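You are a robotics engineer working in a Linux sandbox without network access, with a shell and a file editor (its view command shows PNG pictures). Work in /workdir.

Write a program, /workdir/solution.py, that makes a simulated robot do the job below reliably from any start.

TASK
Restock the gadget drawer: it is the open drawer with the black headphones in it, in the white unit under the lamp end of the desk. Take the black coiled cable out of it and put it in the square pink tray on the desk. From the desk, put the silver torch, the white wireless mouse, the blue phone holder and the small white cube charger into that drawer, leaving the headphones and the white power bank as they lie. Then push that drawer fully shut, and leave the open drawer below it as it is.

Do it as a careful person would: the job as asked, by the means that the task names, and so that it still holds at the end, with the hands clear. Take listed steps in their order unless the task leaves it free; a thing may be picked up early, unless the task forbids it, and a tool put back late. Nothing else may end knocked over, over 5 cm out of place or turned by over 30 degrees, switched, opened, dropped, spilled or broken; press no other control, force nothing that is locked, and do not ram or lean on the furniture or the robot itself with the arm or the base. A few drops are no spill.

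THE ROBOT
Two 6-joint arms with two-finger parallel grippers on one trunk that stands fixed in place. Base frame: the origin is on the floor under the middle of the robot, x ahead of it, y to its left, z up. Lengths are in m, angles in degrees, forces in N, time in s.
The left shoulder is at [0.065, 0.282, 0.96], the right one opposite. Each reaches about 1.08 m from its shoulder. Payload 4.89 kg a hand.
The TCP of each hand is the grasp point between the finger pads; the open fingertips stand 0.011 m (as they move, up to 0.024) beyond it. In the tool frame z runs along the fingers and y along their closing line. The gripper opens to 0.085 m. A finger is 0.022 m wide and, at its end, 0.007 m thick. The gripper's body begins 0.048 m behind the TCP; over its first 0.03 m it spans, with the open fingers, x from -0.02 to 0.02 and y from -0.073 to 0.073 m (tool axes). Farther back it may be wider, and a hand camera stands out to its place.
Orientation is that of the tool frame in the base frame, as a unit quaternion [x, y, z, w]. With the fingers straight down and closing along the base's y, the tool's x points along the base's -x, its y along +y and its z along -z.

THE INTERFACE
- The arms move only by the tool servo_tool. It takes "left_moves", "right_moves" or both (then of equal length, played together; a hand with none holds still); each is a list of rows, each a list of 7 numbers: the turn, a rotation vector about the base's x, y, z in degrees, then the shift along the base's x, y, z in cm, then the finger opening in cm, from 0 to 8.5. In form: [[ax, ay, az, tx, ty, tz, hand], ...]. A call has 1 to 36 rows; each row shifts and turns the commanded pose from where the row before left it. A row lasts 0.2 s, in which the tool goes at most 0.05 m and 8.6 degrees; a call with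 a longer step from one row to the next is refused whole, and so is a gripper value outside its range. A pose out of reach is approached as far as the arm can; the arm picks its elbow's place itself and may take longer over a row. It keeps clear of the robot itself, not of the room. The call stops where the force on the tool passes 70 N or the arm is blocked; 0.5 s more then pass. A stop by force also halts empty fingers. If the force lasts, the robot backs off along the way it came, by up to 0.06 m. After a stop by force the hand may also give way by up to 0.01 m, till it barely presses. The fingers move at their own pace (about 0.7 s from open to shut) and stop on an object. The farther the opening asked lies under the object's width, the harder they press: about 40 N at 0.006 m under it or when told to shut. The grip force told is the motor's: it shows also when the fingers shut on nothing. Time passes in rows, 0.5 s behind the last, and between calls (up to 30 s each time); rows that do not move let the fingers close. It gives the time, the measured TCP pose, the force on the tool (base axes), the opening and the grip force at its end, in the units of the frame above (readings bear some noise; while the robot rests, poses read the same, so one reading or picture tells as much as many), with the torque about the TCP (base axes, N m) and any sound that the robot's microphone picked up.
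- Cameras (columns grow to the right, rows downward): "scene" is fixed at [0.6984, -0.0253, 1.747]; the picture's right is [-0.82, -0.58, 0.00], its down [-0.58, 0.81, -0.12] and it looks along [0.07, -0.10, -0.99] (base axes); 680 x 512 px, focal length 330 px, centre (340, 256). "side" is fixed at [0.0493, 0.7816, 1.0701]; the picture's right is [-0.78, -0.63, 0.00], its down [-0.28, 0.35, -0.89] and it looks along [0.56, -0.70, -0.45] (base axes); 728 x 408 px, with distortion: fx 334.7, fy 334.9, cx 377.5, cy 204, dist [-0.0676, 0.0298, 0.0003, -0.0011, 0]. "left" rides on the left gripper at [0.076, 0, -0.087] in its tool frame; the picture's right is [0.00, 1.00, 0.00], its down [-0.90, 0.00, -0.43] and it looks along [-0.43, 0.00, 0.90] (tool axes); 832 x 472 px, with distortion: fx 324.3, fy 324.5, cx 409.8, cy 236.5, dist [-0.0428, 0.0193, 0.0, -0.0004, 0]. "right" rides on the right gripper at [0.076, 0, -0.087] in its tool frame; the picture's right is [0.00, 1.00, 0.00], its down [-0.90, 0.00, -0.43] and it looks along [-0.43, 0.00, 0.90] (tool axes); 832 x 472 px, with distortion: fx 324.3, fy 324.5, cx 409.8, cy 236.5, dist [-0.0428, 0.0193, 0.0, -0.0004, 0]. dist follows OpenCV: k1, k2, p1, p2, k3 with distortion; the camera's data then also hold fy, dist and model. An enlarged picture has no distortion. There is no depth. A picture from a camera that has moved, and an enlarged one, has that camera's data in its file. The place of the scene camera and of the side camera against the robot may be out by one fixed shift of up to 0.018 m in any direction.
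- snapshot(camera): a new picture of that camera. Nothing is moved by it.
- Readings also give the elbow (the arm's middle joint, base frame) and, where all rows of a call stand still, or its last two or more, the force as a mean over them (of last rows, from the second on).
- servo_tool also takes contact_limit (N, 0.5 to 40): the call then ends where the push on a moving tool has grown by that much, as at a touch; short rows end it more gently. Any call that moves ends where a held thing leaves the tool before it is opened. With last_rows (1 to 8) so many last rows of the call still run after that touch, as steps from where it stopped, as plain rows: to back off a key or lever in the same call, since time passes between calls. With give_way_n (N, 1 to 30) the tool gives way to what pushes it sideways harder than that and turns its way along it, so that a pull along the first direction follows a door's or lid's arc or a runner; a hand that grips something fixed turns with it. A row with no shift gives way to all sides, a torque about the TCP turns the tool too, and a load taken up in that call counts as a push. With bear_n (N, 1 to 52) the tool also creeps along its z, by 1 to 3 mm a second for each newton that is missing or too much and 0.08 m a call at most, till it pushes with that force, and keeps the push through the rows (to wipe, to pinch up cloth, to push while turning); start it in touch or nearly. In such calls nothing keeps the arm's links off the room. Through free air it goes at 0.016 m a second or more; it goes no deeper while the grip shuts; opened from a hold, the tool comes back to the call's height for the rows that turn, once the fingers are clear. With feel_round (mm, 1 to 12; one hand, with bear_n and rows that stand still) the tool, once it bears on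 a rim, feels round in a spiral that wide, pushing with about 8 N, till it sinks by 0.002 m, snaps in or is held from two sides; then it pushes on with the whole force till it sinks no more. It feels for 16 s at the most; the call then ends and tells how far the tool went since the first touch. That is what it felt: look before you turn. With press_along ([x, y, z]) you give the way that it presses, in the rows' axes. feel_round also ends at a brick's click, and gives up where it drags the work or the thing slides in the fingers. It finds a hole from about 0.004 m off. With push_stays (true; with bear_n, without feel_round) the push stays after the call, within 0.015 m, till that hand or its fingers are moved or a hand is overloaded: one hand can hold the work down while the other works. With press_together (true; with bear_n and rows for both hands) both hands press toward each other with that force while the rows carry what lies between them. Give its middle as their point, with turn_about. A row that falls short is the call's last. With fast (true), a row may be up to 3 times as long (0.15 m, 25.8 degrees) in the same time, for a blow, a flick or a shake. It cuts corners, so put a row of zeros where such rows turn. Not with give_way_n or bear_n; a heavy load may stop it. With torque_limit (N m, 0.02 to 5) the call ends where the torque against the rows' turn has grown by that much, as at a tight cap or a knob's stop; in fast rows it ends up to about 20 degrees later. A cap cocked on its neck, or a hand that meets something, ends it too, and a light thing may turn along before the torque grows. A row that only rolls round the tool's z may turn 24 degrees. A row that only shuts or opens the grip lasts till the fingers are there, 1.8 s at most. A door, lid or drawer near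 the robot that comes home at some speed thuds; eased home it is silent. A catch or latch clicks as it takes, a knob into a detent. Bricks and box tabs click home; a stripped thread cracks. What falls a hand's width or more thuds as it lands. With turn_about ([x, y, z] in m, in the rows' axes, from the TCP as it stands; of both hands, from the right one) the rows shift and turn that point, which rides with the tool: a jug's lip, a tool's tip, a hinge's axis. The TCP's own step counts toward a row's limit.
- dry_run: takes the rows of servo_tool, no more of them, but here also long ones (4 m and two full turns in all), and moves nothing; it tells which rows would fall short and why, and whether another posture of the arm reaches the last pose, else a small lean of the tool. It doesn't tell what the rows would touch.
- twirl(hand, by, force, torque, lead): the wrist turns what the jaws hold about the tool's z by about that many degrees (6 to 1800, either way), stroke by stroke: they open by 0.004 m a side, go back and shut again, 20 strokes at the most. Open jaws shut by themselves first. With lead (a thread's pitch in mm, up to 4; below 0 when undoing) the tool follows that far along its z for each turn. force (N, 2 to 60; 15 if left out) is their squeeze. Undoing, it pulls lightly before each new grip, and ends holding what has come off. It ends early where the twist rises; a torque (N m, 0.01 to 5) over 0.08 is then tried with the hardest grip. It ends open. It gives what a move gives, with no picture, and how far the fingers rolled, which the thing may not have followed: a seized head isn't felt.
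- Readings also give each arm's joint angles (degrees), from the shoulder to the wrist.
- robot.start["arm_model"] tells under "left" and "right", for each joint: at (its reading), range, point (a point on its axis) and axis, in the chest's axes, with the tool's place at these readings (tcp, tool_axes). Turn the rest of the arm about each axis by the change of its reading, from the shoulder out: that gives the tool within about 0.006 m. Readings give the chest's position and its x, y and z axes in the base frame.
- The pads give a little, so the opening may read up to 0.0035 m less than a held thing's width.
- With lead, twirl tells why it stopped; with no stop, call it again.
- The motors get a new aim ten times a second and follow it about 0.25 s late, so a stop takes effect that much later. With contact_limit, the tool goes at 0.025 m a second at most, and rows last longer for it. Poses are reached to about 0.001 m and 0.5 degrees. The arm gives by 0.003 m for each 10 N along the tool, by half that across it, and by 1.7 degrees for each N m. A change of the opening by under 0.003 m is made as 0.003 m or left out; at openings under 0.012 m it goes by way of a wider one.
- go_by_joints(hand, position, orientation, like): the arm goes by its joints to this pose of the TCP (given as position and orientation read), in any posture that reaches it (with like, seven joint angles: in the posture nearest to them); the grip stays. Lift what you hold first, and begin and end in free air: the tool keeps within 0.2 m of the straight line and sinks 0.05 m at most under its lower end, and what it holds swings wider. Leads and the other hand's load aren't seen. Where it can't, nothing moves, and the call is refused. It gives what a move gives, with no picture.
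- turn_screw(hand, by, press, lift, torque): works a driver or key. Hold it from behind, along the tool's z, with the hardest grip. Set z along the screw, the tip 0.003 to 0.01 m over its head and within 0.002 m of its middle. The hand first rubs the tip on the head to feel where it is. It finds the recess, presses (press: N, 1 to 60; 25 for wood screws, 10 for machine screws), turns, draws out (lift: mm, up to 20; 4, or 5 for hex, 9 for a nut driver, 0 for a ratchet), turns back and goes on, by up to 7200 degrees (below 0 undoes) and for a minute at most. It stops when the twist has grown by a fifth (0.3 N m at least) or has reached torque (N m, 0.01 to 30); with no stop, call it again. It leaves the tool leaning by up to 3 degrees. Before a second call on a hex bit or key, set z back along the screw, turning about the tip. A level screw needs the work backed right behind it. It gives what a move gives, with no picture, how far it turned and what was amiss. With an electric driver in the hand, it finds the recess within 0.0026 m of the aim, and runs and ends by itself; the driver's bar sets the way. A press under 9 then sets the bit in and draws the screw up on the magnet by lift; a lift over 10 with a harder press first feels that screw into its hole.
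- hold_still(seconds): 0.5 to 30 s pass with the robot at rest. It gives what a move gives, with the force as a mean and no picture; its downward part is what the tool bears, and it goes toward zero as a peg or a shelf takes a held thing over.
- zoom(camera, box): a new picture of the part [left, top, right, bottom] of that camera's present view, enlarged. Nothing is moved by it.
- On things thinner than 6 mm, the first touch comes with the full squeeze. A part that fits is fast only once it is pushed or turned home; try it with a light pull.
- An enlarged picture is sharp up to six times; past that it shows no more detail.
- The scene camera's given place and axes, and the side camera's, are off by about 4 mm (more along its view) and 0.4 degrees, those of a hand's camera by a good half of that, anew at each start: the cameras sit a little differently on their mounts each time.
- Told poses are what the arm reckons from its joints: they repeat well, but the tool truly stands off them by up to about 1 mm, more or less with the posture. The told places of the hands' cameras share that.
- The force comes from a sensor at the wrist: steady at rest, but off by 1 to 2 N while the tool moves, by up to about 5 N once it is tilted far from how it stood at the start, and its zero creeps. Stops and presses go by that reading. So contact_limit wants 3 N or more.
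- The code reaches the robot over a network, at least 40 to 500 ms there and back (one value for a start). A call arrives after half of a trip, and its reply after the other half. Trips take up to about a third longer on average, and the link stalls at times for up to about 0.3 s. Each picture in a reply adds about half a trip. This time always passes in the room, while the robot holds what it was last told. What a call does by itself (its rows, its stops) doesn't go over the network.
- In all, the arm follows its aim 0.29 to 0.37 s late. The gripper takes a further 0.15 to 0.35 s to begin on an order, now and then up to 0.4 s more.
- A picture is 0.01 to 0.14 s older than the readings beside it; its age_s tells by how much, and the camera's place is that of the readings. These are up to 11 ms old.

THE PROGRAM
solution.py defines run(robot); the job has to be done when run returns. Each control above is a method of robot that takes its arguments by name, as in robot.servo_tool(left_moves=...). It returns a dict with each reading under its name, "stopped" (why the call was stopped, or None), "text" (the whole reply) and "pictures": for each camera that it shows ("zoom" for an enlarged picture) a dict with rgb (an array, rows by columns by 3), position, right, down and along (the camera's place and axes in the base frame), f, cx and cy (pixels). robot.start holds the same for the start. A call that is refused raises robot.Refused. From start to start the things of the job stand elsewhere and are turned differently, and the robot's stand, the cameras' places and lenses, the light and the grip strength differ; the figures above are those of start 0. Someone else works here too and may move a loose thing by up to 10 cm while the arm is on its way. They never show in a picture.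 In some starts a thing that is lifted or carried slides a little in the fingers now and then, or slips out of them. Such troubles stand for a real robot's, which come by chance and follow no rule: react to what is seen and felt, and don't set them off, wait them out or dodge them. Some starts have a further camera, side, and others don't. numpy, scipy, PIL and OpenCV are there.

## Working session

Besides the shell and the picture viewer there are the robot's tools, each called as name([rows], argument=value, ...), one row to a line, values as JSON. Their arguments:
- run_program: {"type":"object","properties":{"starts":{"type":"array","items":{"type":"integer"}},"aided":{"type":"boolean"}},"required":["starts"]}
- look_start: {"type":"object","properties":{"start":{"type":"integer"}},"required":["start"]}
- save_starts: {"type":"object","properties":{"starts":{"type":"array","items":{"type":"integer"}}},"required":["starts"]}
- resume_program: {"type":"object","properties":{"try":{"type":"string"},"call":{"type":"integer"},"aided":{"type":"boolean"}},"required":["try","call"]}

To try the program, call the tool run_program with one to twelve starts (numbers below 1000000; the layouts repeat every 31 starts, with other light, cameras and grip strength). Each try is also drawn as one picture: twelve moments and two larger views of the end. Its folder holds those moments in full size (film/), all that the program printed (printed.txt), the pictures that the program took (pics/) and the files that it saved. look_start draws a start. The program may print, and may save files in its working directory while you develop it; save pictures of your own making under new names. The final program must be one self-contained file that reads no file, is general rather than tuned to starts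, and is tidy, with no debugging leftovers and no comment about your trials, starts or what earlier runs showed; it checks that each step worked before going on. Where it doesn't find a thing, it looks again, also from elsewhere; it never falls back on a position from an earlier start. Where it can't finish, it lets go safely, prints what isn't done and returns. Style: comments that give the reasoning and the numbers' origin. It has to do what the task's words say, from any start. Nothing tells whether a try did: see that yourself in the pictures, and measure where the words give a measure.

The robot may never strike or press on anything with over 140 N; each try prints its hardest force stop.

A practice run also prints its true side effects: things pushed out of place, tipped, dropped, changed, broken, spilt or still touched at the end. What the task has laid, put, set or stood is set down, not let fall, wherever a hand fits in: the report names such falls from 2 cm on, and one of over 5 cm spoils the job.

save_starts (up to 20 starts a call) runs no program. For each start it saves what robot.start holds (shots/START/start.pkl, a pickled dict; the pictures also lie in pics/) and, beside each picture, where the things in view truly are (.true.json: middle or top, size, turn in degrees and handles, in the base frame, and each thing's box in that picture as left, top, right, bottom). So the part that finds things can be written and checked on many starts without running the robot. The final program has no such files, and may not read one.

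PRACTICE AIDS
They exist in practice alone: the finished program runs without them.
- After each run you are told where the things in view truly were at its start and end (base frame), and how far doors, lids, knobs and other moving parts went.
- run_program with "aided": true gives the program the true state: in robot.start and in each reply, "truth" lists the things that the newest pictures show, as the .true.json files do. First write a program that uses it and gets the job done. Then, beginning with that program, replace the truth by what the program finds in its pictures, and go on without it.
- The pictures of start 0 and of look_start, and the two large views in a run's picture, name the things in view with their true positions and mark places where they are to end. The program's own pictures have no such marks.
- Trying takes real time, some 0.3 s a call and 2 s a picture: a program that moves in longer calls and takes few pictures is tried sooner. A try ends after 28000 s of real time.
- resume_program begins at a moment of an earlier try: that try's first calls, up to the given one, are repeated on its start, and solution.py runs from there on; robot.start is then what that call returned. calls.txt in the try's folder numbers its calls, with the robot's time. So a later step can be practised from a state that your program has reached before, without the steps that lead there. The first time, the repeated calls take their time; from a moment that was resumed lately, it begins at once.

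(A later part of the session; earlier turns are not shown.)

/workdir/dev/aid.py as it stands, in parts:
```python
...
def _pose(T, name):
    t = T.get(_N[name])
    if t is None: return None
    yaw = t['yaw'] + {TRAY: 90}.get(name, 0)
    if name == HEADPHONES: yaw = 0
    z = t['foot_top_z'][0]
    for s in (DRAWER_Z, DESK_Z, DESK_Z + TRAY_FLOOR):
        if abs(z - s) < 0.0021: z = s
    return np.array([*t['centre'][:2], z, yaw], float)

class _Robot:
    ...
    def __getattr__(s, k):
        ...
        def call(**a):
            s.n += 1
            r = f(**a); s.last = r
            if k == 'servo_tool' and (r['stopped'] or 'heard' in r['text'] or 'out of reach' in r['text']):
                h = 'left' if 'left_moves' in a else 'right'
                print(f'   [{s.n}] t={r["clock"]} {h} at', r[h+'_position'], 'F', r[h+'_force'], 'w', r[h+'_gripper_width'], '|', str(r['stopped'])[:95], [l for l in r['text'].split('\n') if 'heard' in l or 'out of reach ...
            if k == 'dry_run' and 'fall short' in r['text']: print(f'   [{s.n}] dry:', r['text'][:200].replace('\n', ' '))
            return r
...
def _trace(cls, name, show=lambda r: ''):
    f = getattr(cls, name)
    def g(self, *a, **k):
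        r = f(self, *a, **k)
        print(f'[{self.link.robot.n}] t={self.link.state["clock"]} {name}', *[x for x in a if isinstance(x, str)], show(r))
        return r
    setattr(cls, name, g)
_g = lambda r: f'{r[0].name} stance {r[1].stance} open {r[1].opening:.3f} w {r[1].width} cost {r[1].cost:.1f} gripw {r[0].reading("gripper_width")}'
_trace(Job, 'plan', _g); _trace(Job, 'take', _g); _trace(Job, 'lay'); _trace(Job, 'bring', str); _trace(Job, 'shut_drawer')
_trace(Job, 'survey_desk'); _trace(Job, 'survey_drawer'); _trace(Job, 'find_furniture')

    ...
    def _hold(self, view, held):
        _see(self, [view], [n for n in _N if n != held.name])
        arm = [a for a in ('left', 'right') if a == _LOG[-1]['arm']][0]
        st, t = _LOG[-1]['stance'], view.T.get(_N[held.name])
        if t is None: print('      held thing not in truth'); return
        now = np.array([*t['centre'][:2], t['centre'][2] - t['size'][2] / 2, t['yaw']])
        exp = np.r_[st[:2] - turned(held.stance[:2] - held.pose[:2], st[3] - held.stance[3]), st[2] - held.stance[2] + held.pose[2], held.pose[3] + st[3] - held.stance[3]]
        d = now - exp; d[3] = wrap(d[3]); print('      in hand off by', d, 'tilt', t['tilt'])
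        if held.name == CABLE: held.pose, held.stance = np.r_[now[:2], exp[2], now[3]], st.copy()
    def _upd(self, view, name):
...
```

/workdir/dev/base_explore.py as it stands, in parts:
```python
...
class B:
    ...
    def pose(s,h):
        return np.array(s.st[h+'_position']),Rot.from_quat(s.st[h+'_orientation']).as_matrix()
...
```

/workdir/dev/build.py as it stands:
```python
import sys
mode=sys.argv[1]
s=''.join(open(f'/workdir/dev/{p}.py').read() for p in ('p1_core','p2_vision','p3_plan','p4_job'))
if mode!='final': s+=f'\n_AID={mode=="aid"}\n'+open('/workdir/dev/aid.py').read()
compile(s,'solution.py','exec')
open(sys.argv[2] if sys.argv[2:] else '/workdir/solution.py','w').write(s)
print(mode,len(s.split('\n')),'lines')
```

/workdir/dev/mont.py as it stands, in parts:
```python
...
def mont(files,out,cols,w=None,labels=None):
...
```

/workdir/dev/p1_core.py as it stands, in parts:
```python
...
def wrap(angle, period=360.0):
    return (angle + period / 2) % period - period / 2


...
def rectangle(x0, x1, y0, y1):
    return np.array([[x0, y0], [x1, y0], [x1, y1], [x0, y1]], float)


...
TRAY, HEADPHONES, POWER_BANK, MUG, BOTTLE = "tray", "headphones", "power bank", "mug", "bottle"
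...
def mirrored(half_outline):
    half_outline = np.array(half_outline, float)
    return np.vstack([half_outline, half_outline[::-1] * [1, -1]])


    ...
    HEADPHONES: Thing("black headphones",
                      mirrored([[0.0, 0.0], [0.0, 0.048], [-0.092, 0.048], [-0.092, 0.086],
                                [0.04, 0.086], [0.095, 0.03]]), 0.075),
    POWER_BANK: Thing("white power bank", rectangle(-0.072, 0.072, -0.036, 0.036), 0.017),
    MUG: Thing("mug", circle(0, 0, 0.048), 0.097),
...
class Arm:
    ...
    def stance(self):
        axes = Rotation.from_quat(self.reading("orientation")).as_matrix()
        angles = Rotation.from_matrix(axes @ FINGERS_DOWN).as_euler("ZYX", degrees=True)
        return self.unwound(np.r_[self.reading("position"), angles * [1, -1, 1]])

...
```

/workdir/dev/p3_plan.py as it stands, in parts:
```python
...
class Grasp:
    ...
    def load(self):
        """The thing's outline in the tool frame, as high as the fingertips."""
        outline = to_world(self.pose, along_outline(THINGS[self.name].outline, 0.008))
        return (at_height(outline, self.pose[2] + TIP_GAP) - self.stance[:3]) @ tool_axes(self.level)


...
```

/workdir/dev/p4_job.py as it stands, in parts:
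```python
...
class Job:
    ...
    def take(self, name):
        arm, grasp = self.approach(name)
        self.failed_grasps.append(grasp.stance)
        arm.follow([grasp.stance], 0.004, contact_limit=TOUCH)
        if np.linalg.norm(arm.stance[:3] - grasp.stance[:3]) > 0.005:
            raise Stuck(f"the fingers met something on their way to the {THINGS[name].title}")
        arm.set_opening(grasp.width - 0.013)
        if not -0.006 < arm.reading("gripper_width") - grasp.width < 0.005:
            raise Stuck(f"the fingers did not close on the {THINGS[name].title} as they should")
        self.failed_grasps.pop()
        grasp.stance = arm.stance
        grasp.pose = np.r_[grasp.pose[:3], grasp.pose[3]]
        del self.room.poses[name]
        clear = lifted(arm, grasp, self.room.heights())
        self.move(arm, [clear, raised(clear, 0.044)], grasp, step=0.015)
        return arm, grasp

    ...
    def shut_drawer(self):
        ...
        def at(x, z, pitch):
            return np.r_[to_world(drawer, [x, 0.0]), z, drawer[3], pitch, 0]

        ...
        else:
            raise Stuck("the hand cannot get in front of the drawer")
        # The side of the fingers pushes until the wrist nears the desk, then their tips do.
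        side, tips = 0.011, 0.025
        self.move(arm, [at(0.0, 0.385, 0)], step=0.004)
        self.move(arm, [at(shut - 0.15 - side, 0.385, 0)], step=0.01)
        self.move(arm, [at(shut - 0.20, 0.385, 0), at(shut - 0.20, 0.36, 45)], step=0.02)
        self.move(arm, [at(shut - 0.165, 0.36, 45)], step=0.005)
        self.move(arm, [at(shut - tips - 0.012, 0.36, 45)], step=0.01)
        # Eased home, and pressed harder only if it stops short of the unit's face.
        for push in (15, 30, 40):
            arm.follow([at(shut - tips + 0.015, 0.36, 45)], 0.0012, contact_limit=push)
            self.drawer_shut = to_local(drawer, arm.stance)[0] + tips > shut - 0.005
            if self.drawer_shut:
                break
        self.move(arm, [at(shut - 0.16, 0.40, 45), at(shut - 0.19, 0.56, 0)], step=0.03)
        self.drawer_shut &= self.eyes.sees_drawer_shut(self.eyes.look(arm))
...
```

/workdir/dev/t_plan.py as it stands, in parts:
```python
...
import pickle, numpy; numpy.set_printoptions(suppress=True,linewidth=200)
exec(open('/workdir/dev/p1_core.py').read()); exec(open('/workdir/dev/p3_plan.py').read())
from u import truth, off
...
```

```bash
cd /workdir; head -60 runs/009_start0/printed.txt; ls runs/009_start0 runs/009_start0/pics | head -40; python3 - <<'E'
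import pickle
L=pickle.load(open('/workdir/runs/009_start0/log.pkl','rb'))
T={}
for l in L:
    print(l['n'],l['arm'],l['chain'],l['name'])
    for k,v in l['truth'].items(): T.setdefault(k,v)
for k,v in T.items(): print(k,v['centre'],v.get('size'),v.get('yaw'),v.get('foot_top_z'))
E
```

```text
drawer [0.34  0.25  0.287 0.   ] 0.41
[4] t=3.1 find_furniture 
[26] t=25.4 survey_desk 
[34] t=35.2 survey_drawer 
[34] t=35.2 plan cable left stance [ 0.4416  0.3069  0.3158 46.     -7.     -0.    ] open 0.037 w 0.013 cost 0.8 gripw 0.0853
[37] t=38.1 plan cable left stance [ 0.4416  0.3069  0.3158 46.     -7.     -0.    ] open 0.037 w 0.013 cost 0.8 gripw 0.0853
[42] t=46.4 take cable left stance [ 0.4416  0.3077  0.3162 46.2545 -7.3011  0.1266] open 0.037 w 0.013 cost 0.8 gripw 0.0136
      in hand off by [-0.0026 -0.0032  0.0001 -5.2861] tilt 0
   [48] t=63.0 left at [0.8487, -0.047, 0.767] F [-0.6, 0.2, 0.3] w 0.0136 | stopped in row 13 (left hand): the force on the tool changed by as much as was asked; the comma []
[52] t=67.2 lay 
[52] t=67.2 bring cable True
[52] t=67.2 plan torch right stance [ 0.834  -0.46    0.7611 18.      0.      0.    ] open 0.054 w 0.03 cost 0.0 gripw 0.0853
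[57] t=77.1 plan torch right stance [ 0.834  -0.46    0.7611 18.      0.      0.    ] open 0.054 w 0.03 cost 0.0 gripw 0.0853
[62] t=87.7 take torch right stance [ 0.8346 -0.4597  0.7615 17.9454  0.0596 -0.3574] open 0.054 w 0.03 cost 0.0 gripw 0.0296
      in hand off by [-0.0007  0.0003  0.0004 -0.9151] tilt 1
   [67] t=96.6 right at [0.7914, 0.0902, 0.7615] F [-0.1, 0.4, -1.7] w 0.0296 | stopped in row 13 (right hand): the force on the tool changed by as much as was asked; the comm []
[71] t=100.9 lay 
[71] t=100.9 plan torch left stance [ 0.791   0.089   0.7611 80.      0.      0.    ] open 0.054 w 0.03 cost 0.0 gripw 0.0255
[76] t=110.3 plan torch left stance [ 0.791   0.089   0.7611 80.      0.      0.    ] open 0.054 w 0.03 cost 0.0 gripw 0.0847
[81] t=120.9 take torch left stance [ 0.7905  0.0898  0.7617 80.0219 -0.      0.    ] open 0.054 w 0.03 cost 0.0 gripw 0.0296
      in hand off by [ 0.0008  0.0008 -0.0003  0.0219] tilt 0
   [86] t=133.3 left at [0.4708, 0.3163, 0.3147] F [-0.6, 0.2, -3.0] w 0.0296 | stopped in row 13 (left hand): the force on the tool changed by as much as was asked; the comma []
[90] t=137.6 lay 
[90] t=137.6 bring torch True
[90] t=137.6 plan mouse right stance [  0.9753  -0.2302   0.7611 101.       0.      -7.    ] open 0.085 w 0.061 cost 1.4 gripw 0.0415
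[95] t=149.2 plan mouse right stance [  0.9753  -0.2302   0.7611 101.       0.      -7.    ] open 0.085 w 0.061 cost 1.4 gripw 0.0847
[100] t=158.4 take mouse right stance [  0.976   -0.2304   0.7618 100.9701  -0.1094  -7.0761] open 0.085 w 0.061 cost 1.4 gripw 0.06
      in hand off by [-0.0003 -0.0002  0.      0.7427] tilt 7
   [105] t=166.6 right at [0.7903, 0.0755, 0.7652] F [-0.5, -0.2, 0.9] w 0.06 | stopped in row 13 (right hand): the force on the tool changed by as much as was asked; the comm []
[109] t=170.9 lay 
[109] t=170.9 plan mouse left stance [  0.7918   0.0771   0.7567 101.       0.       0.    ] open 0.085 w 0.061 cost 0.1 gripw 0.0415
[114] t=179.4 plan mouse left stance [  0.7918   0.0771   0.7567 101.       0.       0.    ] open 0.085 w 0.061 cost 0.1 gripw 0.0847
[119] t=188.2 take mouse left stance [  0.7916   0.0775   0.7571 100.873   -0.1613   0.0154] open 0.085 w 0.061 cost 0.1 gripw 0.0603
      in hand off by [-0.0006  0.0001  0.0001  0.6436] tilt 0
   [124] t=200.1 left at [0.5801, 0.2504, 0.31] F [-0.6, 0.1, -0.7] w 0.0603 | stopped in row 13 (left hand): the force on the tool changed by as much as was asked; the comma []
[128] t=204.3 lay 
[128] t=204.3 bring mouse True
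[128] t=204.3 plan holder left stance [  0.8629   0.0405   0.7584 274.       7.       0.    ] open 0.083 w 0.059 cost 0.7 gripw 0.0719
[131] t=211.0 plan holder left stance [  0.8629   0.0405   0.7584 274.       7.       0.    ] open 0.083 w 0.059 cost 0.7 gripw 0.0853
[136] t=219.4 take holder left stance [  0.8634   0.0406   0.7592 -85.8641   7.1399   0.0667] open 0.083 w 0.059 cost 0.7 gripw 0.0592
      in hand off by [-0.0002  0.0002  0.0005  0.1456] tilt 0
   [142] t=234.8 left at [0.4636, 0.272, 0.3121] F [-0.3, -0.3, 1.0] w 0.0592 | stopped in row 13 (left hand): the force on the tool changed by as much as was asked; the comma []
[146] t=239.1 lay 
[146] t=239.1 bring holder True
[146] t=239.1 plan charger left stance [  0.9387   0.1192   0.7632 333.      14.       0.    ] open 0.052 w 0.028 cost 0.3 gripw 0.0713
[149] t=247.0 plan charger left stance [  0.9387   0.1192   0.7632 333.      14.       0.    ] open 0.052 w 0.028 cost 0.3 gripw 0.0853
[154] t=255.5 take charger left stance [  0.9392   0.1197   0.7627 -26.7692  13.8419  -0.1302] open 0.052 w 0.028 cost 0.3 gripw 0.0281
      in hand off by [0.0009 0.0005 0.0004 0.1376] tilt 0
   [159] t=266.4 left at [0.549, 0.1836, 0.3316] F [-0.4, 0.0, 0.2] w 0.0281 | stopped in row 9 (left hand): the force on the tool changed by as much as was asked; the comman []
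      in hand off by [0.001  0.0001 0.0004 0.7638] tilt 0
   [164] t=271.8 left at [0.5498, 0.1528, 0.3317] F [-0.5, 0.8, 0.5] w 0.0281 | stopped in row 9 (left hand): the force on the tool changed by as much as was asked; the comman []
      in hand off by [-0.0008  0.0006  0.0003 -0.0177] tilt 0
   [169] t=282.3 left at [0.5671, 0.1784, 0.3157] F [-0.5, 0.6, -0.3] w 0.0281 | stopped in row 13 (left hand): the force on the tool changed by as much as was asked; the comma []
[173] t=286.6 lay 
[173] t=286.6 bring charger True
[179] t=298.2 bring cable True
[179] t=298.2 bring torch True
[179] t=298.2 bring mouse True
[179] t=298.2 bring holder True
[179] t=298.2 bring charger True
runs/009_start0:
calls.txt
film
film.png
log.pkl
pics
printed.txt
solution.py

runs/009_start0/pics:
000_left.json
000_left.png
000_right.json
000_right.png
000_scene.json
000_scene.png
000_side.json
000_side.png
002_left.json
002_left.png
004_left.json
004_left.png
010_left.json
010_left.png
013_left.json
013_left.png
017_left.json
017_left.png
023_right.json
023_right.png
026_right.json
026_right.png
029_right.json
029_right.png
035_left.json
035_left.png
039_left.json
039_left.png
042_left.json
042_left.png
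2 left ['find_furniture', 'g', 'work'] None
4 left ['find_furniture', 'g', 'work'] None
9 left ['views_from', 'survey_desk', 'g'] None
12 left ['views_from', 'survey_desk', 'g'] None
15 left ['views_from', 'survey_desk', 'g'] None
20 right ['views_from', 'survey_desk', 'g'] None
23 right ['views_from', 'survey_desk', 'g'] None
26 right ['views_from', 'survey_desk', 'g'] None
31 left ['views_from', 'survey_drawer', 'g'] None
34 left ['views_from', 'survey_drawer', 'g'] None
37 left ['look_again', 'approach', 'take'] cable
39 left ['approach', 'take', 'g'] cable
46 left ['lay', 'g', 'bring'] cable
52 left ['release', 'lay', 'g'] cable
57 right ['look_again', 'approach', 'take'] torch
59 right ['approach', 'take', 'g'] torch
65 right ['lay', 'g', 'bring'] torch
71 right ['release', 'lay', 'g'] torch
76 left ['look_again', 'approach', 'take'] torch
78 left ['approach', 'take', 'g'] torch
84 left ['lay', 'g', 'bring'] torch
90 left ['release', 'lay', 'g'] torch
95 right ['look_again', 'approach', 'take'] mouse
97 right ['approach', 'take', 'g'] mouse
103 right ['lay', 'g', 'bring'] mouse
109 right ['release', 'lay', 'g'] mouse
114 left ['look_again', 'approach', 'take'] mouse
116 left ['approach', 'take', 'g'] mouse
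122 left ['lay', 'g', 'bring'] mouse
128 left ['release', 'lay', 'g'] mouse
131 left ['look_again', 'approach', 'take'] holder
133 left ['approach', 'take', 'g'] holder
140 left ['lay', 'g', 'bring'] holder
146 left ['release', 'lay', 'g'] holder
149 left ['look_again', 'approach', 'take'] charger
151 left ['approach', 'take', 'g'] charger
157 left ['lay', 'g', 'bring'] charger
162 left ['lay', 'g', 'bring'] charger
167 left ['lay', 'g', 'bring'] charger
173 left ['release', 'lay', 'g'] charger
176 left ['views_from', 'work', 'run'] None
179 left ['views_from', 'work', 'run'] None
191 left ['shut_drawer', 'g', 'work'] None
coiled cable [0.413, 0.305, 0.294] [0.112, 0.069, 0.014] -104.0 [0.287, 0.301]
torch [0.834, -0.46, 0.756] [0.167, 0.044, 0.044] 18.0 [0.734, 0.778]
white wireless mouse [0.976, -0.226, 0.751] [0.107, 0.063, 0.035] 101.0 [0.734, 0.769]
blue phone holder [0.863, 0.039, 0.745] [0.059, 0.046, 0.023] 4.0 [0.734, 0.757]
small white charger [0.949, 0.114, 0.747] [0.045, 0.028, 0.026] 153.0 [0.734, 0.76]
left unit middle drawer [0.608, 0.25, 0.331] None None None
sticky notes [0.84, 0.33, 0.739] [0.076, 0.076, 0.01] -82.0 [0.734, 0.744]
marker pen [0.87, 0.19, 0.743] [0.135, 0.02, 0.018] -20.0 [0.734, 0.752]
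pink tray [0.875, -0.07, 0.749] [0.13, 0.15, 0.03] -90.0 [0.734, 0.764]
lid [0.99, 0.36, 0.944] [0.032, 0.032, 0.013] -90.0 [0.937, 0.95]
water bottle [0.99, 0.36, 0.84] [0.064, 0.064, 0.213] -90.0 [0.734, 0.947]
mug [1.05, 0.25, 0.781] [0.116, 0.078, 0.095] 50.0 [0.734, 0.829]
wireless mouse scroll wheel [0.971, -0.2, 0.756] None None None
pink phone [1.115, 0.05, 0.741] [0.071, 0.142, 0.01] -87.0 [0.736, 0.745]
rechargeable battery [1.085, -0.45, 0.745] [0.05, 0.014, 0.014] -90.0 [0.736, 0.754]
battery dish [1.085, -0.45, 0.74] [0.08, 0.125, 0.012] -90.0 [0.734, 0.746]
tester key [1.058, -0.697, 0.754] None None None
battery charger switch [1.13, -0.544, 0.758] None None None
battery tester [1.085, -0.68, 0.748] [0.075, 0.085, 0.029] -90.0 [0.734, 0.763]
highlighter [0.88, 0.18, 0.581] [0.122, 0.017, 0.017] 5.0 [0.572, 0.59]
headphones [0.7, 0.25, 0.324] [0.165, 0.183, 0.073] -90.0 [0.287, 0.36]
notebook [0.91, 0.305, 0.443] [0.155, 0.21, 0.013] -88.0 [0.437, 0.45]
power bank [0.47, 0.17, 0.295] [0.068, 0.14, 0.016] -87.0 [0.287, 0.303]
left unit second drawer [0.617, 0.25, 0.179] None None None
waste bin bail [0.222, 0.443, 0.224] None None None
pink desk mat [1.215, -0.1, 0.735] [0.56, 0.37, 0.002] -90.0 [0.734, 0.736]
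battery charger [1.17, -0.55, 0.749] [0.08, 0.115, 0.031] -90.0 [0.734, 0.765]
left unit top drawer [1.018, 0.25, 0.602] None None None
laptop [1.213, -0.188, 0.744] [0.33, 0.225, 0.016] -93.0 [0.736, 0.752]
left unit fourth drawer [1.018, 0.25, 0.474] None None None
single earphone [0.624, 0.213, 0.188] [0.01, 0.007, 0.005] -101.0 [0.186, 0.191]
watch band box lid [0.661, 0.18, 0.2] None None None
watch band box [0.661, 0.18, 0.192] [0.057, 0.215, 0.013] -79.0 [0.186, 0.199]
screen protector box [0.647, 0.202, 0.179] [0.187, 0.12, 0.013] -94.0 [0.173, 0.186]
wet wipe sachet [0.619, 0.22, 0.171] [0.135, 0.085, 0.003] -93.0 [0.17, 0.173]
```

View /workdir/runs/009_start0/film.png

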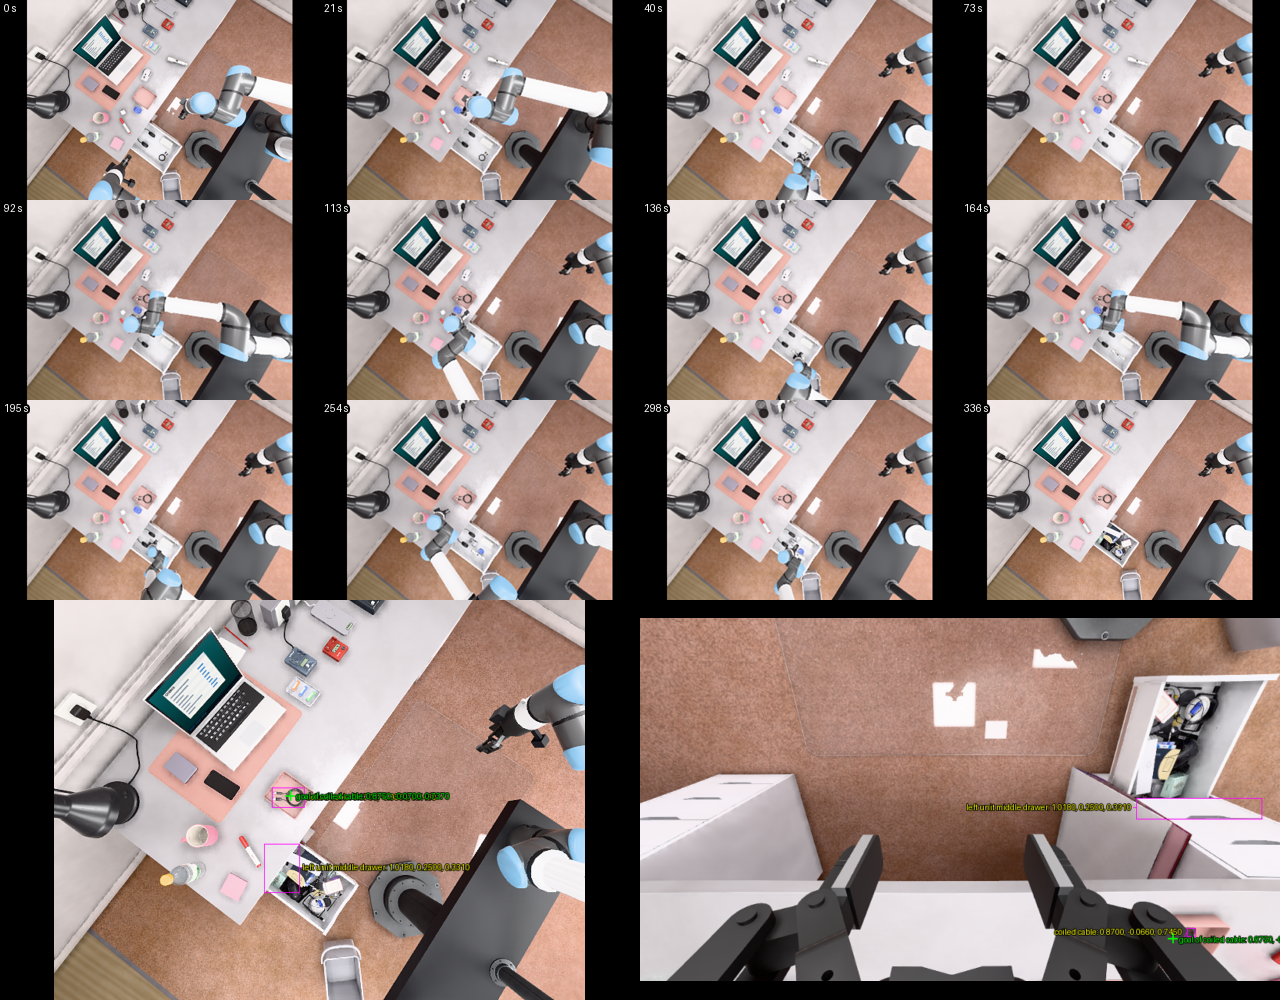

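```bash
cd /workdir; python3 - <<'E'
p='dev/aid.py'; s=open(p).read()
s=s.replace("{TRAY: 90}.get(name, 0)","{TRAY: 90, POWER_BANK: 90, HEADPHONES: 90}.get(name, 0)").replace("    if name == HEADPHONES: yaw = 0\n","")
# quieter trace
s=s.replace("if k == 'servo_tool' and (r['stopped'] or","if k == 'servo_tool' and (r['stopped'] and 'as much as was asked' not in r['stopped'] or")
s=s.replace("_trace(Job, 'plan', _g); ","").replace("_trace(Job, 'lay'); ","").replace("_trace(Job, 'survey_desk'); _trace(Job, 'survey_drawer'); _trace(Job, 'find_furniture')","")
s=s.replace("d[3] = wrap(d[3]); print('      in hand off by', d, 'tilt', t['tilt'])","d[3] = wrap(d[3])\n        if abs(d[:3]).max() > 0.002 or abs(d[3]) > 3 or t['tilt'] > 3: print('      in hand off by', d, 'tilt', t['tilt'])")
s=s.replace("stance {r[1].stance} open","stance {r[1].stance[:3].round(3)} {r[1].stance[3:].round()} open")
open(p,'w').write(s)
p='dev/p4_job.py'; s=open(p).read()
s=s.replace("at(shut - tips - 0.012, 0.36, 45)","at(shut - tips - 0.03, 0.36, 45)")
s=s.replace("        grasp.pose = np.r_[grasp.pose[:3], grasp.pose[3]]\n","")
open(p,'w').write(s)
p='dev/p1_core.py'; s=open(p).read()
s=s.replace("""mirrored([[0.0, 0.0], [0.0, 0.048], [-0.092, 0.048], [-0.092, 0.086],
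                                [0.04, 0.086], [0.095, 0.03]]), 0.075),""","""mirrored([[0.0, 0.0], [0.0, 0.048], [-0.092, 0.048], [-0.092, 0.083],
                                [0.04, 0.083], [0.092, 0.03]]), 0.075),""").replace("rectangle(-0.072, 0.072, -0.036, 0.036)","rectangle(-0.070, 0.070, -0.034, 0.034)")
open(p,'w').write(s)
E
python3 dev/build.py aid
```

```text
aid 1084 lines
```

run_program(starts=[1,2,3,13], aided=true)

```text
start 1: the program ran to its end; ended at 343 s after 195 calls; force stops 0; side effects: none; picture: runs/010_start1/film.png
truly, at the start (base frame, m): coiled cable middle [0.431, 0.217, 0.294], turned -11.0 degrees; pink tray top [0.875, -0.12, 0.737], turned -90.0 degrees; torch middle [0.797, -0.379, 0.756], turned 150.0 degrees; inside of the left unit middle drawer top [0.625, 0.2, 0.287], turned -90.0 degrees; white wireless mouse middle [0.791, -0.256, 0.751], turned 174.0 degrees; blue phone holder middle [0.779, 0.037, 0.745], turned -169.0 degrees; small white charger middle [0.764, -0.096, 0.747], turned 179.0 degrees; left unit middle drawer middle [0.608, 0.2, 0.331], slid to 0.41 (shut 0.0, open 0.42); wireless mouse scroll wheel middle [0.764, -0.253, 0.756], turned to 0.0 degrees (shut 0.0, open 360.0); sticky notes middle [0.84, 0.28, 0.739], turned -82.0 degrees; pink tray middle [0.875, -0.12, 0.749], turned -90.0 degrees; marker pen middle [0.87, 0.14, 0.743], turned -20.0 degrees
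truly, at the end (base frame, m): coiled cable middle [0.881, -0.127, 0.745], turned -174.0 degrees; pink tray top [0.875, -0.12, 0.737], turned -90.0 degrees; torch middle [0.906, 0.265, 0.309], turned 180.0 degrees; white wireless mouse middle [1.004, 0.199, 0.304], turned -180.0 degrees; blue phone holder middle [0.885, 0.201, 0.298], turned 90.0 degrees; small white charger middle [0.993, 0.128, 0.3], turned 180.0 degrees; left unit middle drawer middle [1.018, 0.2, 0.331], slid to -0.0 (shut 0.0, open 0.42)
truly, parts that move: left unit middle drawer slides from 0 (shut) to 420 (open) mm: 410 at the start, -0 to 410 on the way, -0 at the end; wireless mouse scroll wheel turns from 0 (shut) to 360 (open) degrees: 0 at the start, 0 to 0 on the way, 0 at the end; tester key slides from 0 (shut) to 2 (open) mm: -0 at the start, -0 to -0 on the way, -0 at the end; battery charger switch slides from 0 (shut) to 12 (open) mm: 0 at the start, 0 to 0 on the way, 0 at the end; left unit second drawer slides from 0 (shut) to 420 (open) mm: 401.3 at the start, 401.3 to 401.3 on the way, 401.3 at the end; lavalier microphone box lid turns from 0 (shut) to 170 (open) degrees: -0 at the start, -0 to -0 on the way, -0 at the end; waste bin bail turns from 0 (shut) to 120 (open) degrees: -0 at the start, -0 to -0 on the way, -0 at the end; left unit top drawer slides from 0 (shut) to 420 (open) mm: 0 at the start, 0 to 0 on the way, 0 at the end
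drawer [0.34  0.2   0.287 0.   ] 0.41
   [39] t=45.3 left at [0.4302, 0.197, 0.3551] F [0.7, 0.1, -0.3] w 0.0 | stopped in row 5 (left hand): the held thing left the tool; the commanded pose is now the measu []
the black coiled cable slipped out of the fingers; trying again
[55] t=64.8 take cable left stance [0.416 0.192 0.318] [-18. -28.   0.] open 0.037 w 0.013 cost 1.6 gripw 0.0128
      in hand off by [-0.0043  0.001   0.0007 -1.9668] tilt 4
[65] t=84.6 bring cable True
[75] t=104.7 take torch right stance [ 0.797 -0.379  0.761] [-30.   0.   0.] open 0.054 w 0.03 cost 0.0 gripw 0.0296
      in hand off by [ 0.0005 -0.0009 -0.0017 -0.6943] tilt 7
[94] t=137.1 take torch left stance [0.849 0.002 0.762] [20.  7.  0.] open 0.054 w 0.03 cost 0.1 gripw 0.0296
      in hand off by [-0.0003  0.0007 -0.0021  0.185 ] tilt 8
[103] t=153.6 bring torch True
[113] t=175.1 take mouse right stance [ 0.793 -0.256  0.759] [-6. 14.  0.] open 0.085 w 0.061 cost 0.3 gripw 0.0592
[132] t=206.8 take mouse left stance [0.862 0.012 0.758] [39.  7.  0.] open 0.085 w 0.061 cost 0.1 gripw 0.0596
[141] t=222.8 bring mouse True
[149] t=237.9 take holder left stance [0.779 0.037 0.759] [11. -0. -0.] open 0.070 w 0.046 cost 0.0 gripw 0.046
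      in hand off by [ 0.0005  0.0007 -0.0068  0.0546] tilt 0
[158] t=255.3 bring holder True
[166] t=271.9 take charger left stance [ 0.756 -0.096  0.762] [-1.  0. -0.] open 0.052 w 0.028 cost 0.0 gripw 0.028
      in hand off by [-0.      0.0007 -0.0041 -0.144 ] tilt 1
[175] t=288.5 bring charger True
[181] t=300.6 bring cable True
[181] t=300.6 bring torch True
[181] t=300.6 bring mouse True
[181] t=300.6 bring holder True
[181] t=300.6 bring charger True
   [191] t=332.7 left at [0.7249, 0.1998, 0.3603] F [-2.0, -0.3, -2.0] w 0.0 | stopped in row 33 (left hand): the force on the tool changed by as much as was asked; the comma ['heard: thud']
drawer now [('left unit middle drawer', -0.0), ('watch band box lid', -0.0), ('left unit second drawer', 0.4013)]
[193] t=336.1 shut_drawer 
The drawer is restocked and shut.

start 2: the program ran to its end; ended at 300 s after 166 calls; force stops 0; side effects: none; picture: runs/010_start2/film.png
truly, at the start (base frame, m): coiled cable middle [0.419, 0.314, 0.294], turned -140.0 degrees; pink tray top [0.775, -0.07, 0.737], turned -90.0 degrees; torch middle [0.718, -0.43, 0.756], turned -156.0 degrees; inside of the left unit middle drawer top [0.525, 0.25, 0.287], turned -90.0 degrees; white wireless mouse middle [0.715, -0.2, 0.751], turned -90.0 degrees; blue phone holder middle [0.695, 0.041, 0.745], turned -95.0 degrees; small white charger middle [0.898, -0.019, 0.747], turned 24.0 degrees; left unit middle drawer middle [0.508, 0.25, 0.331], slid to 0.41 (shut 0.0, open 0.42); wireless mouse scroll wheel middle [0.715, -0.227, 0.756], turned to 0.0 degrees (shut 0.0, open 360.0); sticky notes middle [0.74, 0.33, 0.739], turned -82.0 degrees; lid middle [0.89, 0.36, 0.944], turned -90.0 degrees; marker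 pen middle [0.77, 0.19, 0.743], turned -20.0 degrees; pink tray middle [0.775, -0.07, 0.749], turned -90.0 degrees; water bottle middle [0.89, 0.36, 0.84], turned -90.0 degrees; mug middle [0.95, 0.25, 0.781], turned 50.0 degrees
truly, at the end (base frame, m): coiled cable middle [0.783, -0.07, 0.745], turned 144.0 degrees; pink tray top [0.775, -0.07, 0.737], turned -90.0 degrees; torch middle [0.783, 0.317, 0.309], turned 0.0 degrees; white wireless mouse middle [0.9, 0.25, 0.304], turned 0.0 degrees; blue phone holder middle [0.779, 0.257, 0.298], turned 90.0 degrees; small white charger middle [0.887, 0.178, 0.3], turned 0.0 degrees; left unit middle drawer middle [0.918, 0.25, 0.331], slid to -0.0 (shut 0.0, open 0.42); sticky notes middle [0.74, 0.33, 0.739], turned -82.0 degrees
truly, parts that move: left unit middle drawer slides from 0 (shut) to 420 (open) mm: 410 at the start, -0 to 410 on the way, -0 at the end; wireless mouse scroll wheel turns from 0 (shut) to 360 (open) degrees: 0 at the start, 0 to 0 on the way, 0 at the end; tester key slides from 0 (shut) to 2 (open) mm: -0 at the start, -0 to -0 on the way, -0 at the end; battery charger switch slides from 0 (shut) to 12 (open) mm: 0 at the start, 0 to 0 on the way, 0 at the end; watch band box lid turns from 0 (shut) to 170 (open) degrees: -0 at the start, -0 to -0 on the way, -0 at the end; left unit second drawer slides from 0 (shut) to 420 (open) mm: 401.3 at the start, 401.3 to 401.3 on the way, 401.3 at the end; left unit top drawer slides from 0 (shut) to 420 (open) mm: 0 at the start, 0 to 0 on the way, 0 at the end; waste bin bail turns from 0 (shut) to 120 (open) degrees: -0 at the start, -0 to -0 on the way, -0 at the end
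drawer [0.24  0.25  0.287 0.   ] 0.41
[42] t=50.2 take cable left stance [0.441 0.298 0.314] [10. -0.  0.] open 0.037 w 0.013 cost 0.7 gripw 0.0135
      in hand off by [ 0.0022 -0.0011 -0.0007 -4.0713] tilt 1
[51] t=67.6 bring cable True
[61] t=86.0 take torch right stance [ 0.718 -0.43   0.762] [24. -0. -0.] open 0.054 w 0.03 cost 0.0 gripw 0.0297
[80] t=120.3 take torch left stance [0.731 0.12  0.761] [-41.   0.   0.] open 0.054 w 0.03 cost 0.0 gripw 0.0297
[89] t=137.4 bring torch True
[97] t=155.5 take mouse left stance [ 0.714 -0.195  0.759] [-90.   7.   0.] open 0.085 w 0.061 cost 0.1 gripw 0.0604
[106] t=173.2 bring mouse True
[114] t=189.6 take holder left stance [0.695 0.041 0.759] [-95.   0.   0.] open 0.070 w 0.046 cost 0.0 gripw 0.0459
[124] t=210.5 bring holder True
[132] t=227.4 take charger left stance [ 0.899 -0.019  0.763] [24. 21. -0.] open 0.052 w 0.028 cost 0.8 gripw 0.0281
[141] t=245.0 bring charger True
[147] t=257.5 bring cable True
[147] t=257.5 bring torch True
[147] t=257.5 bring mouse True
[147] t=257.5 bring holder True
[147] t=257.5 bring charger True
   [150] dry: left hand would fall short: row 7, 8, 9, 10, 11, 12, 13 (row 7: the arm would meet the robot's body; short by 0.014 m and 0.0 degrees; another posture of the arm reaches the last pose)
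   [151] dry: left hand would fall short: row 11, 12, 13, 14 (row 11: the arm would meet the robot's body; short by 0.02 m and 8.0 degrees; another posture of the arm reaches the last pose)
   [152] dry: left hand would fall short: row 13, 14, 15, 16 (row 13: the arm would meet the robot's body; short by 0.013 m and 6.0 degrees; another posture of the arm reaches the last pose)
   [153] dry: left hand would fall short: row 7, 8, 9, 10, 11, 12 (row 7: the arm would meet the robot's body; short by 0.034 m and 0.0 degrees; another posture of the arm reaches the last pose)
   [154] dry: left hand would fall short: row 10, 11, 12, 13 (row 10: the arm would meet the robot's body; short by 0.014 m and 5.0 degrees; another posture of the arm reaches the last pose)
   [162] t=290.8 left at [0.6254, 0.2497, 0.3595] F [-2.3, 1.5, -0.4] w 0.0 | stopped in row 32 (left hand): the force on the tool changed by as much as was asked; the comma ['heard: thud']
drawer now [('left unit middle drawer', -0.0), ('watch band box lid', -0.0), ('left unit second drawer', 0.4013)]
[164] t=294.2 shut_drawer 
The drawer is restocked and shut.

start 3: the program ran to its end; ended at 398 s after 210 calls; force stops 0; side effects: none; picture: runs/010_start3/film.png
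truly, at the start (base frame, m): coiled cable middle [0.48, 0.39, 0.294], turned 152.0 degrees; pink tray top [0.825, -0.02, 0.737], turned -90.0 degrees; torch middle [0.766, -0.235, 0.756], turned 104.0 degrees; inside of the left unit middle drawer top [0.575, 0.3, 0.287], turned -90.0 degrees; white wireless mouse middle [0.907, -0.341, 0.751], turned -74.0 degrees; blue phone holder middle [0.733, 0.123, 0.745], turned 131.0 degrees; small white charger middle [0.94, -0.046, 0.747], turned 51.0 degrees; left unit middle drawer middle [0.558, 0.3, 0.331], slid to 0.41 (shut 0.0, open 0.42); pink tray middle [0.825, -0.02, 0.749], turned -90.0 degrees; sticky notes middle [0.79, 0.38, 0.739], turned -82.0 degrees
truly, at the end (base frame, m): coiled cable middle [0.823, -0.021, 0.745], turned 36.0 degrees; pink tray top [0.825, -0.02, 0.737], turned -90.0 degrees; torch middle [0.831, 0.367, 0.309], turned -1.0 degrees; white wireless mouse middle [0.951, 0.301, 0.304], turned 0.0 degrees; blue phone holder middle [0.836, 0.306, 0.298], turned 90.0 degrees; small white charger middle [0.945, 0.227, 0.3], turned 0.0 degrees; left unit middle drawer middle [0.968, 0.3, 0.331], slid to 0.0 (shut 0.0, open 0.42)
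truly, parts that move: left unit middle drawer slides from 0 (shut) to 420 (open) mm: 410 at the start, -0 to 410 on the way, 0 at the end; wireless mouse scroll wheel turns from 0 (shut) to 360 (open) degrees: 0 at the start, 0 to 0.3 on the way, 0.3 at the end; tester key slides from 0 (shut) to 2 (open) mm: -0 at the start, -0 to -0 on the way, -0 at the end; battery charger switch slides from 0 (shut) to 12 (open) mm: 0 at the start, 0 to 0 on the way, 0 at the end; left unit second drawer slides from 0 (shut) to 420 (open) mm: 401.3 at the start, 401.3 to 401.3 on the way, 401.3 at the end; lavalier microphone box lid turns from 0 (shut) to 170 (open) degrees: -0 at the start, -0 to -0 on the way, -0 at the end; waste bin bail turns from 0 (shut) to 120 (open) degrees: -0 at the start, -0 to -0 on the way, -0 at the end; left unit top drawer slides from 0 (shut) to 420 (open) mm: 0 at the start, 0 to 0 on the way, 0 at the end
drawer [0.29  0.3   0.287 0.   ] 0.41
      moved after the hover look: cable [  0.48    0.39    0.287 152.   ] [  0.44    0.355   0.287 153.   ]
      seen elsewhere: cable [  0.48    0.39    0.287 152.   ] -> [  0.44    0.355   0.287 153.   ] tilt 0
[48] t=64.2 take cable left stance [0.45  0.316 0.316] [-27. -14.  -0.] open 0.037 w 0.013 cost 0.6 gripw 0.0137
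      in hand off by [-0.0023 -0.0026  0.0004 -4.186 ] tilt 2
[58] t=84.6 bring cable True
[67] t=106.5 take torch left stance [ 0.765 -0.233  0.765] [104. -21.   0.] open 0.054 w 0.03 cost 1.1 gripw 0.0296
[77] t=127.4 bring torch True
[87] t=150.3 take mouse right stance [ 0.906 -0.337  0.757] [-74.   0.  -0.] open 0.085 w 0.061 cost 0.0 gripw 0.0605
   [89] t=153.3 right at [0.74, -0.1562, 0.8432] F [-0.7, -0.3, -0.4] w 0.0481 | stopped in row 9 (right hand): the held thing left the tool; the commanded pose is now the meas []
the white wireless mouse slipped out of the fingers; trying again
[125] t=208.6 take mouse left stance [ 0.783 -0.208  0.76 ] [-73.  21.  -0.] open 0.085 w 0.061 cost 0.7 gripw 0.0601
[134] t=227.2 bring mouse True
[142] t=244.7 take holder left stance [0.733 0.123 0.759] [-49.   0.   0.] open 0.070 w 0.046 cost 0.0 gripw 0.0464
      in hand off by [-0.0007  0.0004 -0.0049 -0.1914] tilt 1
[151] t=262.2 bring holder True
[161] t=286.9 take charger right stance [ 0.942 -0.043  0.764] [51. 14.  0.] open 0.045 w 0.028 cost 3.0 gripw 0.0279
[180] t=323.2 take charger left stance [0.735 0.098 0.763] [-21.  14.   0.] open 0.052 w 0.028 cost 0.3 gripw 0.0279
[189] t=340.8 bring charger True
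[195] t=354.3 bring cable True
[195] t=354.3 bring torch True
[195] t=354.3 bring mouse True
[195] t=354.3 bring holder True
[195] t=354.3 bring charger True
   [198] dry: left hand would fall short: row 8, 9, 10, 11, 12, 13 (row 8: the arm would meet the robot's body; short by 0.01 m and 0.0 degrees; another posture of the arm reaches the last pose)
   [206] t=388.0 left at [0.6752, 0.2987, 0.3593] F [-1.7, 0.5, -0.6] w 0.0 | stopped in row 32 (left hand): the force on the tool changed by as much as was asked; the comma ['heard: thud']
drawer now [('left unit middle drawer', 0.0), ('watch band box lid', -0.0), ('left unit second drawer', 0.4013)]
[208] t=391.5 shut_drawer 
The drawer is restocked and shut.

start 13: the program ran to its end; ended at 362 s after 181 calls; force stops 0; side effects: none; picture: runs/010_start13/film.png
truly, at the start (base frame, m): coiled cable middle [0.462, 0.387, 0.294], turned -91.0 degrees; pink tray top [0.925, -0.02, 0.737], turned -90.0 degrees; torch middle [0.927, -0.426, 0.756], turned 93.0 degrees; inside of the left unit middle drawer top [0.675, 0.3, 0.287], turned -90.0 degrees; white wireless mouse middle [0.894, -0.256, 0.751], turned 36.0 degrees; blue phone holder middle [0.927, 0.116, 0.745], turned 47.0 degrees; small white charger middle [0.989, 0.316, 0.747], turned -75.0 degrees; left unit middle drawer middle [0.658, 0.3, 0.331], slid to 0.41 (shut 0.0, open 0.42); sticky notes middle [0.89, 0.38, 0.739], turned -82.0 degrees; lid middle [1.04, 0.41, 0.944], turned -90.0 degrees; marker pen middle [0.92, 0.24, 0.743], turned -20.0 degrees; water bottle middle [1.04, 0.41, 0.84], turned -90.0 degrees
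truly, at the end (base frame, m): coiled cable middle [0.931, -0.006, 0.745], turned 163.0 degrees; pink tray top [0.925, -0.02, 0.737], turned -90.0 degrees; torch middle [0.938, 0.366, 0.309], turned 0.0 degrees; white wireless mouse middle [1.057, 0.299, 0.304], turned 0.0 degrees; blue phone holder middle [0.937, 0.307, 0.298], turned 89.0 degrees; small white charger middle [1.054, 0.198, 0.3], turned -90.0 degrees; left unit middle drawer middle [1.068, 0.3, 0.331], slid to -0.0 (shut 0.0, open 0.42)
truly, parts that move: left unit middle drawer slides from 0 (shut) to 420 (open) mm: 410 at the start, -0 to 410 on the way, -0 at the end; wireless mouse scroll wheel turns from 0 (shut) to 360 (open) degrees: 0 at the start, 0 to 0 on the way, 0 at the end; tester key slides from 0 (shut) to 2 (open) mm: -0 at the start, -0 to -0 on the way, -0 at the end; battery charger switch slides from 0 (shut) to 12 (open) mm: 0 at the start, 0 to 0 on the way, 0 at the end; left unit second drawer slides from 0 (shut) to 420 (open) mm: 401.3 at the start, 401.3 to 401.3 on the way, 401.3 at the end; lavalier microphone box lid turns from 0 (shut) to 170 (open) degrees: -0 at the start, -0 to -0 on the way, -0 at the end; waste bin bail turns from 0 (shut) to 120 (open) degrees: -0 at the start, -0 to -0 on the way, -0 at the end; left unit top drawer slides from 0 (shut) to 420 (open) mm: 0 at the start, 0 to 0 on the way, 0 at the end
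drawer [0.39  0.3   0.287 0.   ] 0.41
[42] t=62.4 take cable left stance [0.492 0.396 0.317] [89. 28. -0.] open 0.037 w 0.013 cost 1.6 gripw 0.0129
      in hand off by [-0.0029 -0.0007  0.0009  1.9977] tilt 1
[51] t=81.4 bring cable True
[61] t=103.7 take torch right stance [ 0.928 -0.442  0.764] [93. 14. -0.] open 0.054 w 0.03 cost 1.3 gripw 0.0297
[80] t=140.7 take torch left stance [0.84  0.13  0.762] [79. -0. -0.] open 0.054 w 0.03 cost 0.0 gripw 0.0297
[89] t=160.2 bring torch True
[99] t=183.1 take mouse right stance [ 0.89  -0.26   0.758] [36. 14.  0.] open 0.085 w 0.061 cost 0.3 gripw 0.0608
[118] t=217.3 take mouse left stance [0.849 0.128 0.757] [40.  0. -0.] open 0.085 w 0.061 cost 0.0 gripw 0.0605
[127] t=234.0 bring mouse True
[135] t=252.0 take holder left stance [0.924 0.112 0.761] [47. 14.  0.] open 0.070 w 0.046 cost 0.4 gripw 0.0459
[144] t=269.7 bring holder True
[152] t=287.1 take charger left stance [0.988 0.31  0.764] [105.  -7.  -7.] open 0.052 w 0.028 cost 1.2 gripw 0.028
      in hand off by [-0.0031 -0.0003  0.0015 -0.0276] tilt 0
[161] t=304.7 bring charger True
[167] t=318.9 bring cable True
[167] t=318.9 bring torch True
[167] t=318.9 bring mouse True
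[167] t=318.9 bring holder True
[167] t=318.9 bring charger True
   [177] t=352.0 left at [0.7752, 0.2992, 0.3593] F [-1.3, 1.9, 0.0] w 0.0 | stopped in row 31 (left hand): the force on the tool changed by as much as was asked; the comma ['heard: thud']
drawer now [('left unit middle drawer', -0.0), ('watch band box lid', -0.0), ('left unit second drawer', 0.4013)]
[179] t=355.5 shut_drawer 
The drawer is restocked and shut.
```

```bash
cd /workdir; cat > dev/ds.py <<'E'
"""dataset access: looks of a run, with picture files"""
import pickle, glob, os, re, numpy as np, json, cv2
def looks(run):
    run=run if run.startswith('/') else '/workdir/runs/'+run
    L=pickle.load(open(run+'/log.pkl','rb'))
    F=[f for f in sorted(glob.glob(run+'/pics/*.png'),key=lambda f:int(os.path.basename(f).split('_')[0])) if not os.path.basename(f).startswith('000')]
    assert len(F)>=len(L),(run,len(F),len(L))
    for l,f in zip(L,F):
        l['file']=f; l['kind']=l['chain'][1] if l['chain'][0]=='views_from' else l['chain'][0]; l['run']=os.path.basename(run)
    return L
def picture(f):
    c=json.load(open(f.replace('.png','.json')))
    c['rgb']=cv2.imread(f)[...,::-1].copy()
    return c
if __name__=='__main__':
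    import sys; from mont import mont
    out,cols,w,kinds=sys.argv[1],int(sys.argv[2]),int(sys.argv[3]),sys.argv[4].split(',')
    L=[l for r in sys.argv[5:] for l in looks(r) if l['kind'] in kinds or f"{l['kind']}:{l['name']}" in kinds or str(l['n']) in kinds]
    mont([l['file'] for l in L],out,cols,w,[f"{l['run'][4:]} {l['n']} {l['kind']} {l['name'] or ''}" for l in L])
E
cat dev/mont.py; cd dev; python3 ds.py ../v/a.png 3 660 find_furniture,survey_desk,survey_drawer 010_start3; cat ../runs/010_start3/pics/002_left.json
```

```text
import sys, cv2, numpy as np
def mont(files,out,cols,w=None,labels=None):
    ims=[cv2.imread(f) if isinstance(f,str) else f for f in files]
    if w is None: w=ims[0].shape[1]
    ims=[cv2.resize(i,(w,int(i.shape[0]*w/i.shape[1])),interpolation=cv2.INTER_AREA if w<i.shape[1] else cv2.INTER_CUBIC) for i in ims]
    h=max(i.shape[0] for i in ims)
    rows=(len(ims)+cols-1)//cols
    M=np.zeros((rows*h,cols*w,3),np.uint8)
    for k,i in enumerate(ims):
        i=i.copy()
        if labels: cv2.putText(i,str(labels[k]),(4,16),0,0.5,(0,0,255),2)
        M[k//cols*h:k//cols*h+i.shape[0],k%cols*w:k%cols*w+w]=i
    cv2.imwrite(out,M)
if __name__=='__main__':
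    mont(sys.argv[4:],sys.argv[1],int(sys.argv[2]),int(sys.argv[3]))
{"position": [0.5626, 0.2508, 1.1284], "right": [0.0029, 1.0, 0.0003], "down": [0.9982, -0.003, 0.0608], "along": [0.0608, 0.0001, -0.9982], "f": 324.3, "cx": 409.8, "cy": 236.5, "fy": 324.5, "dist": [-0.0428, 0.0193, 0.0, -0.0004, 0], "model": "radial", "age_s": 0.101}
```

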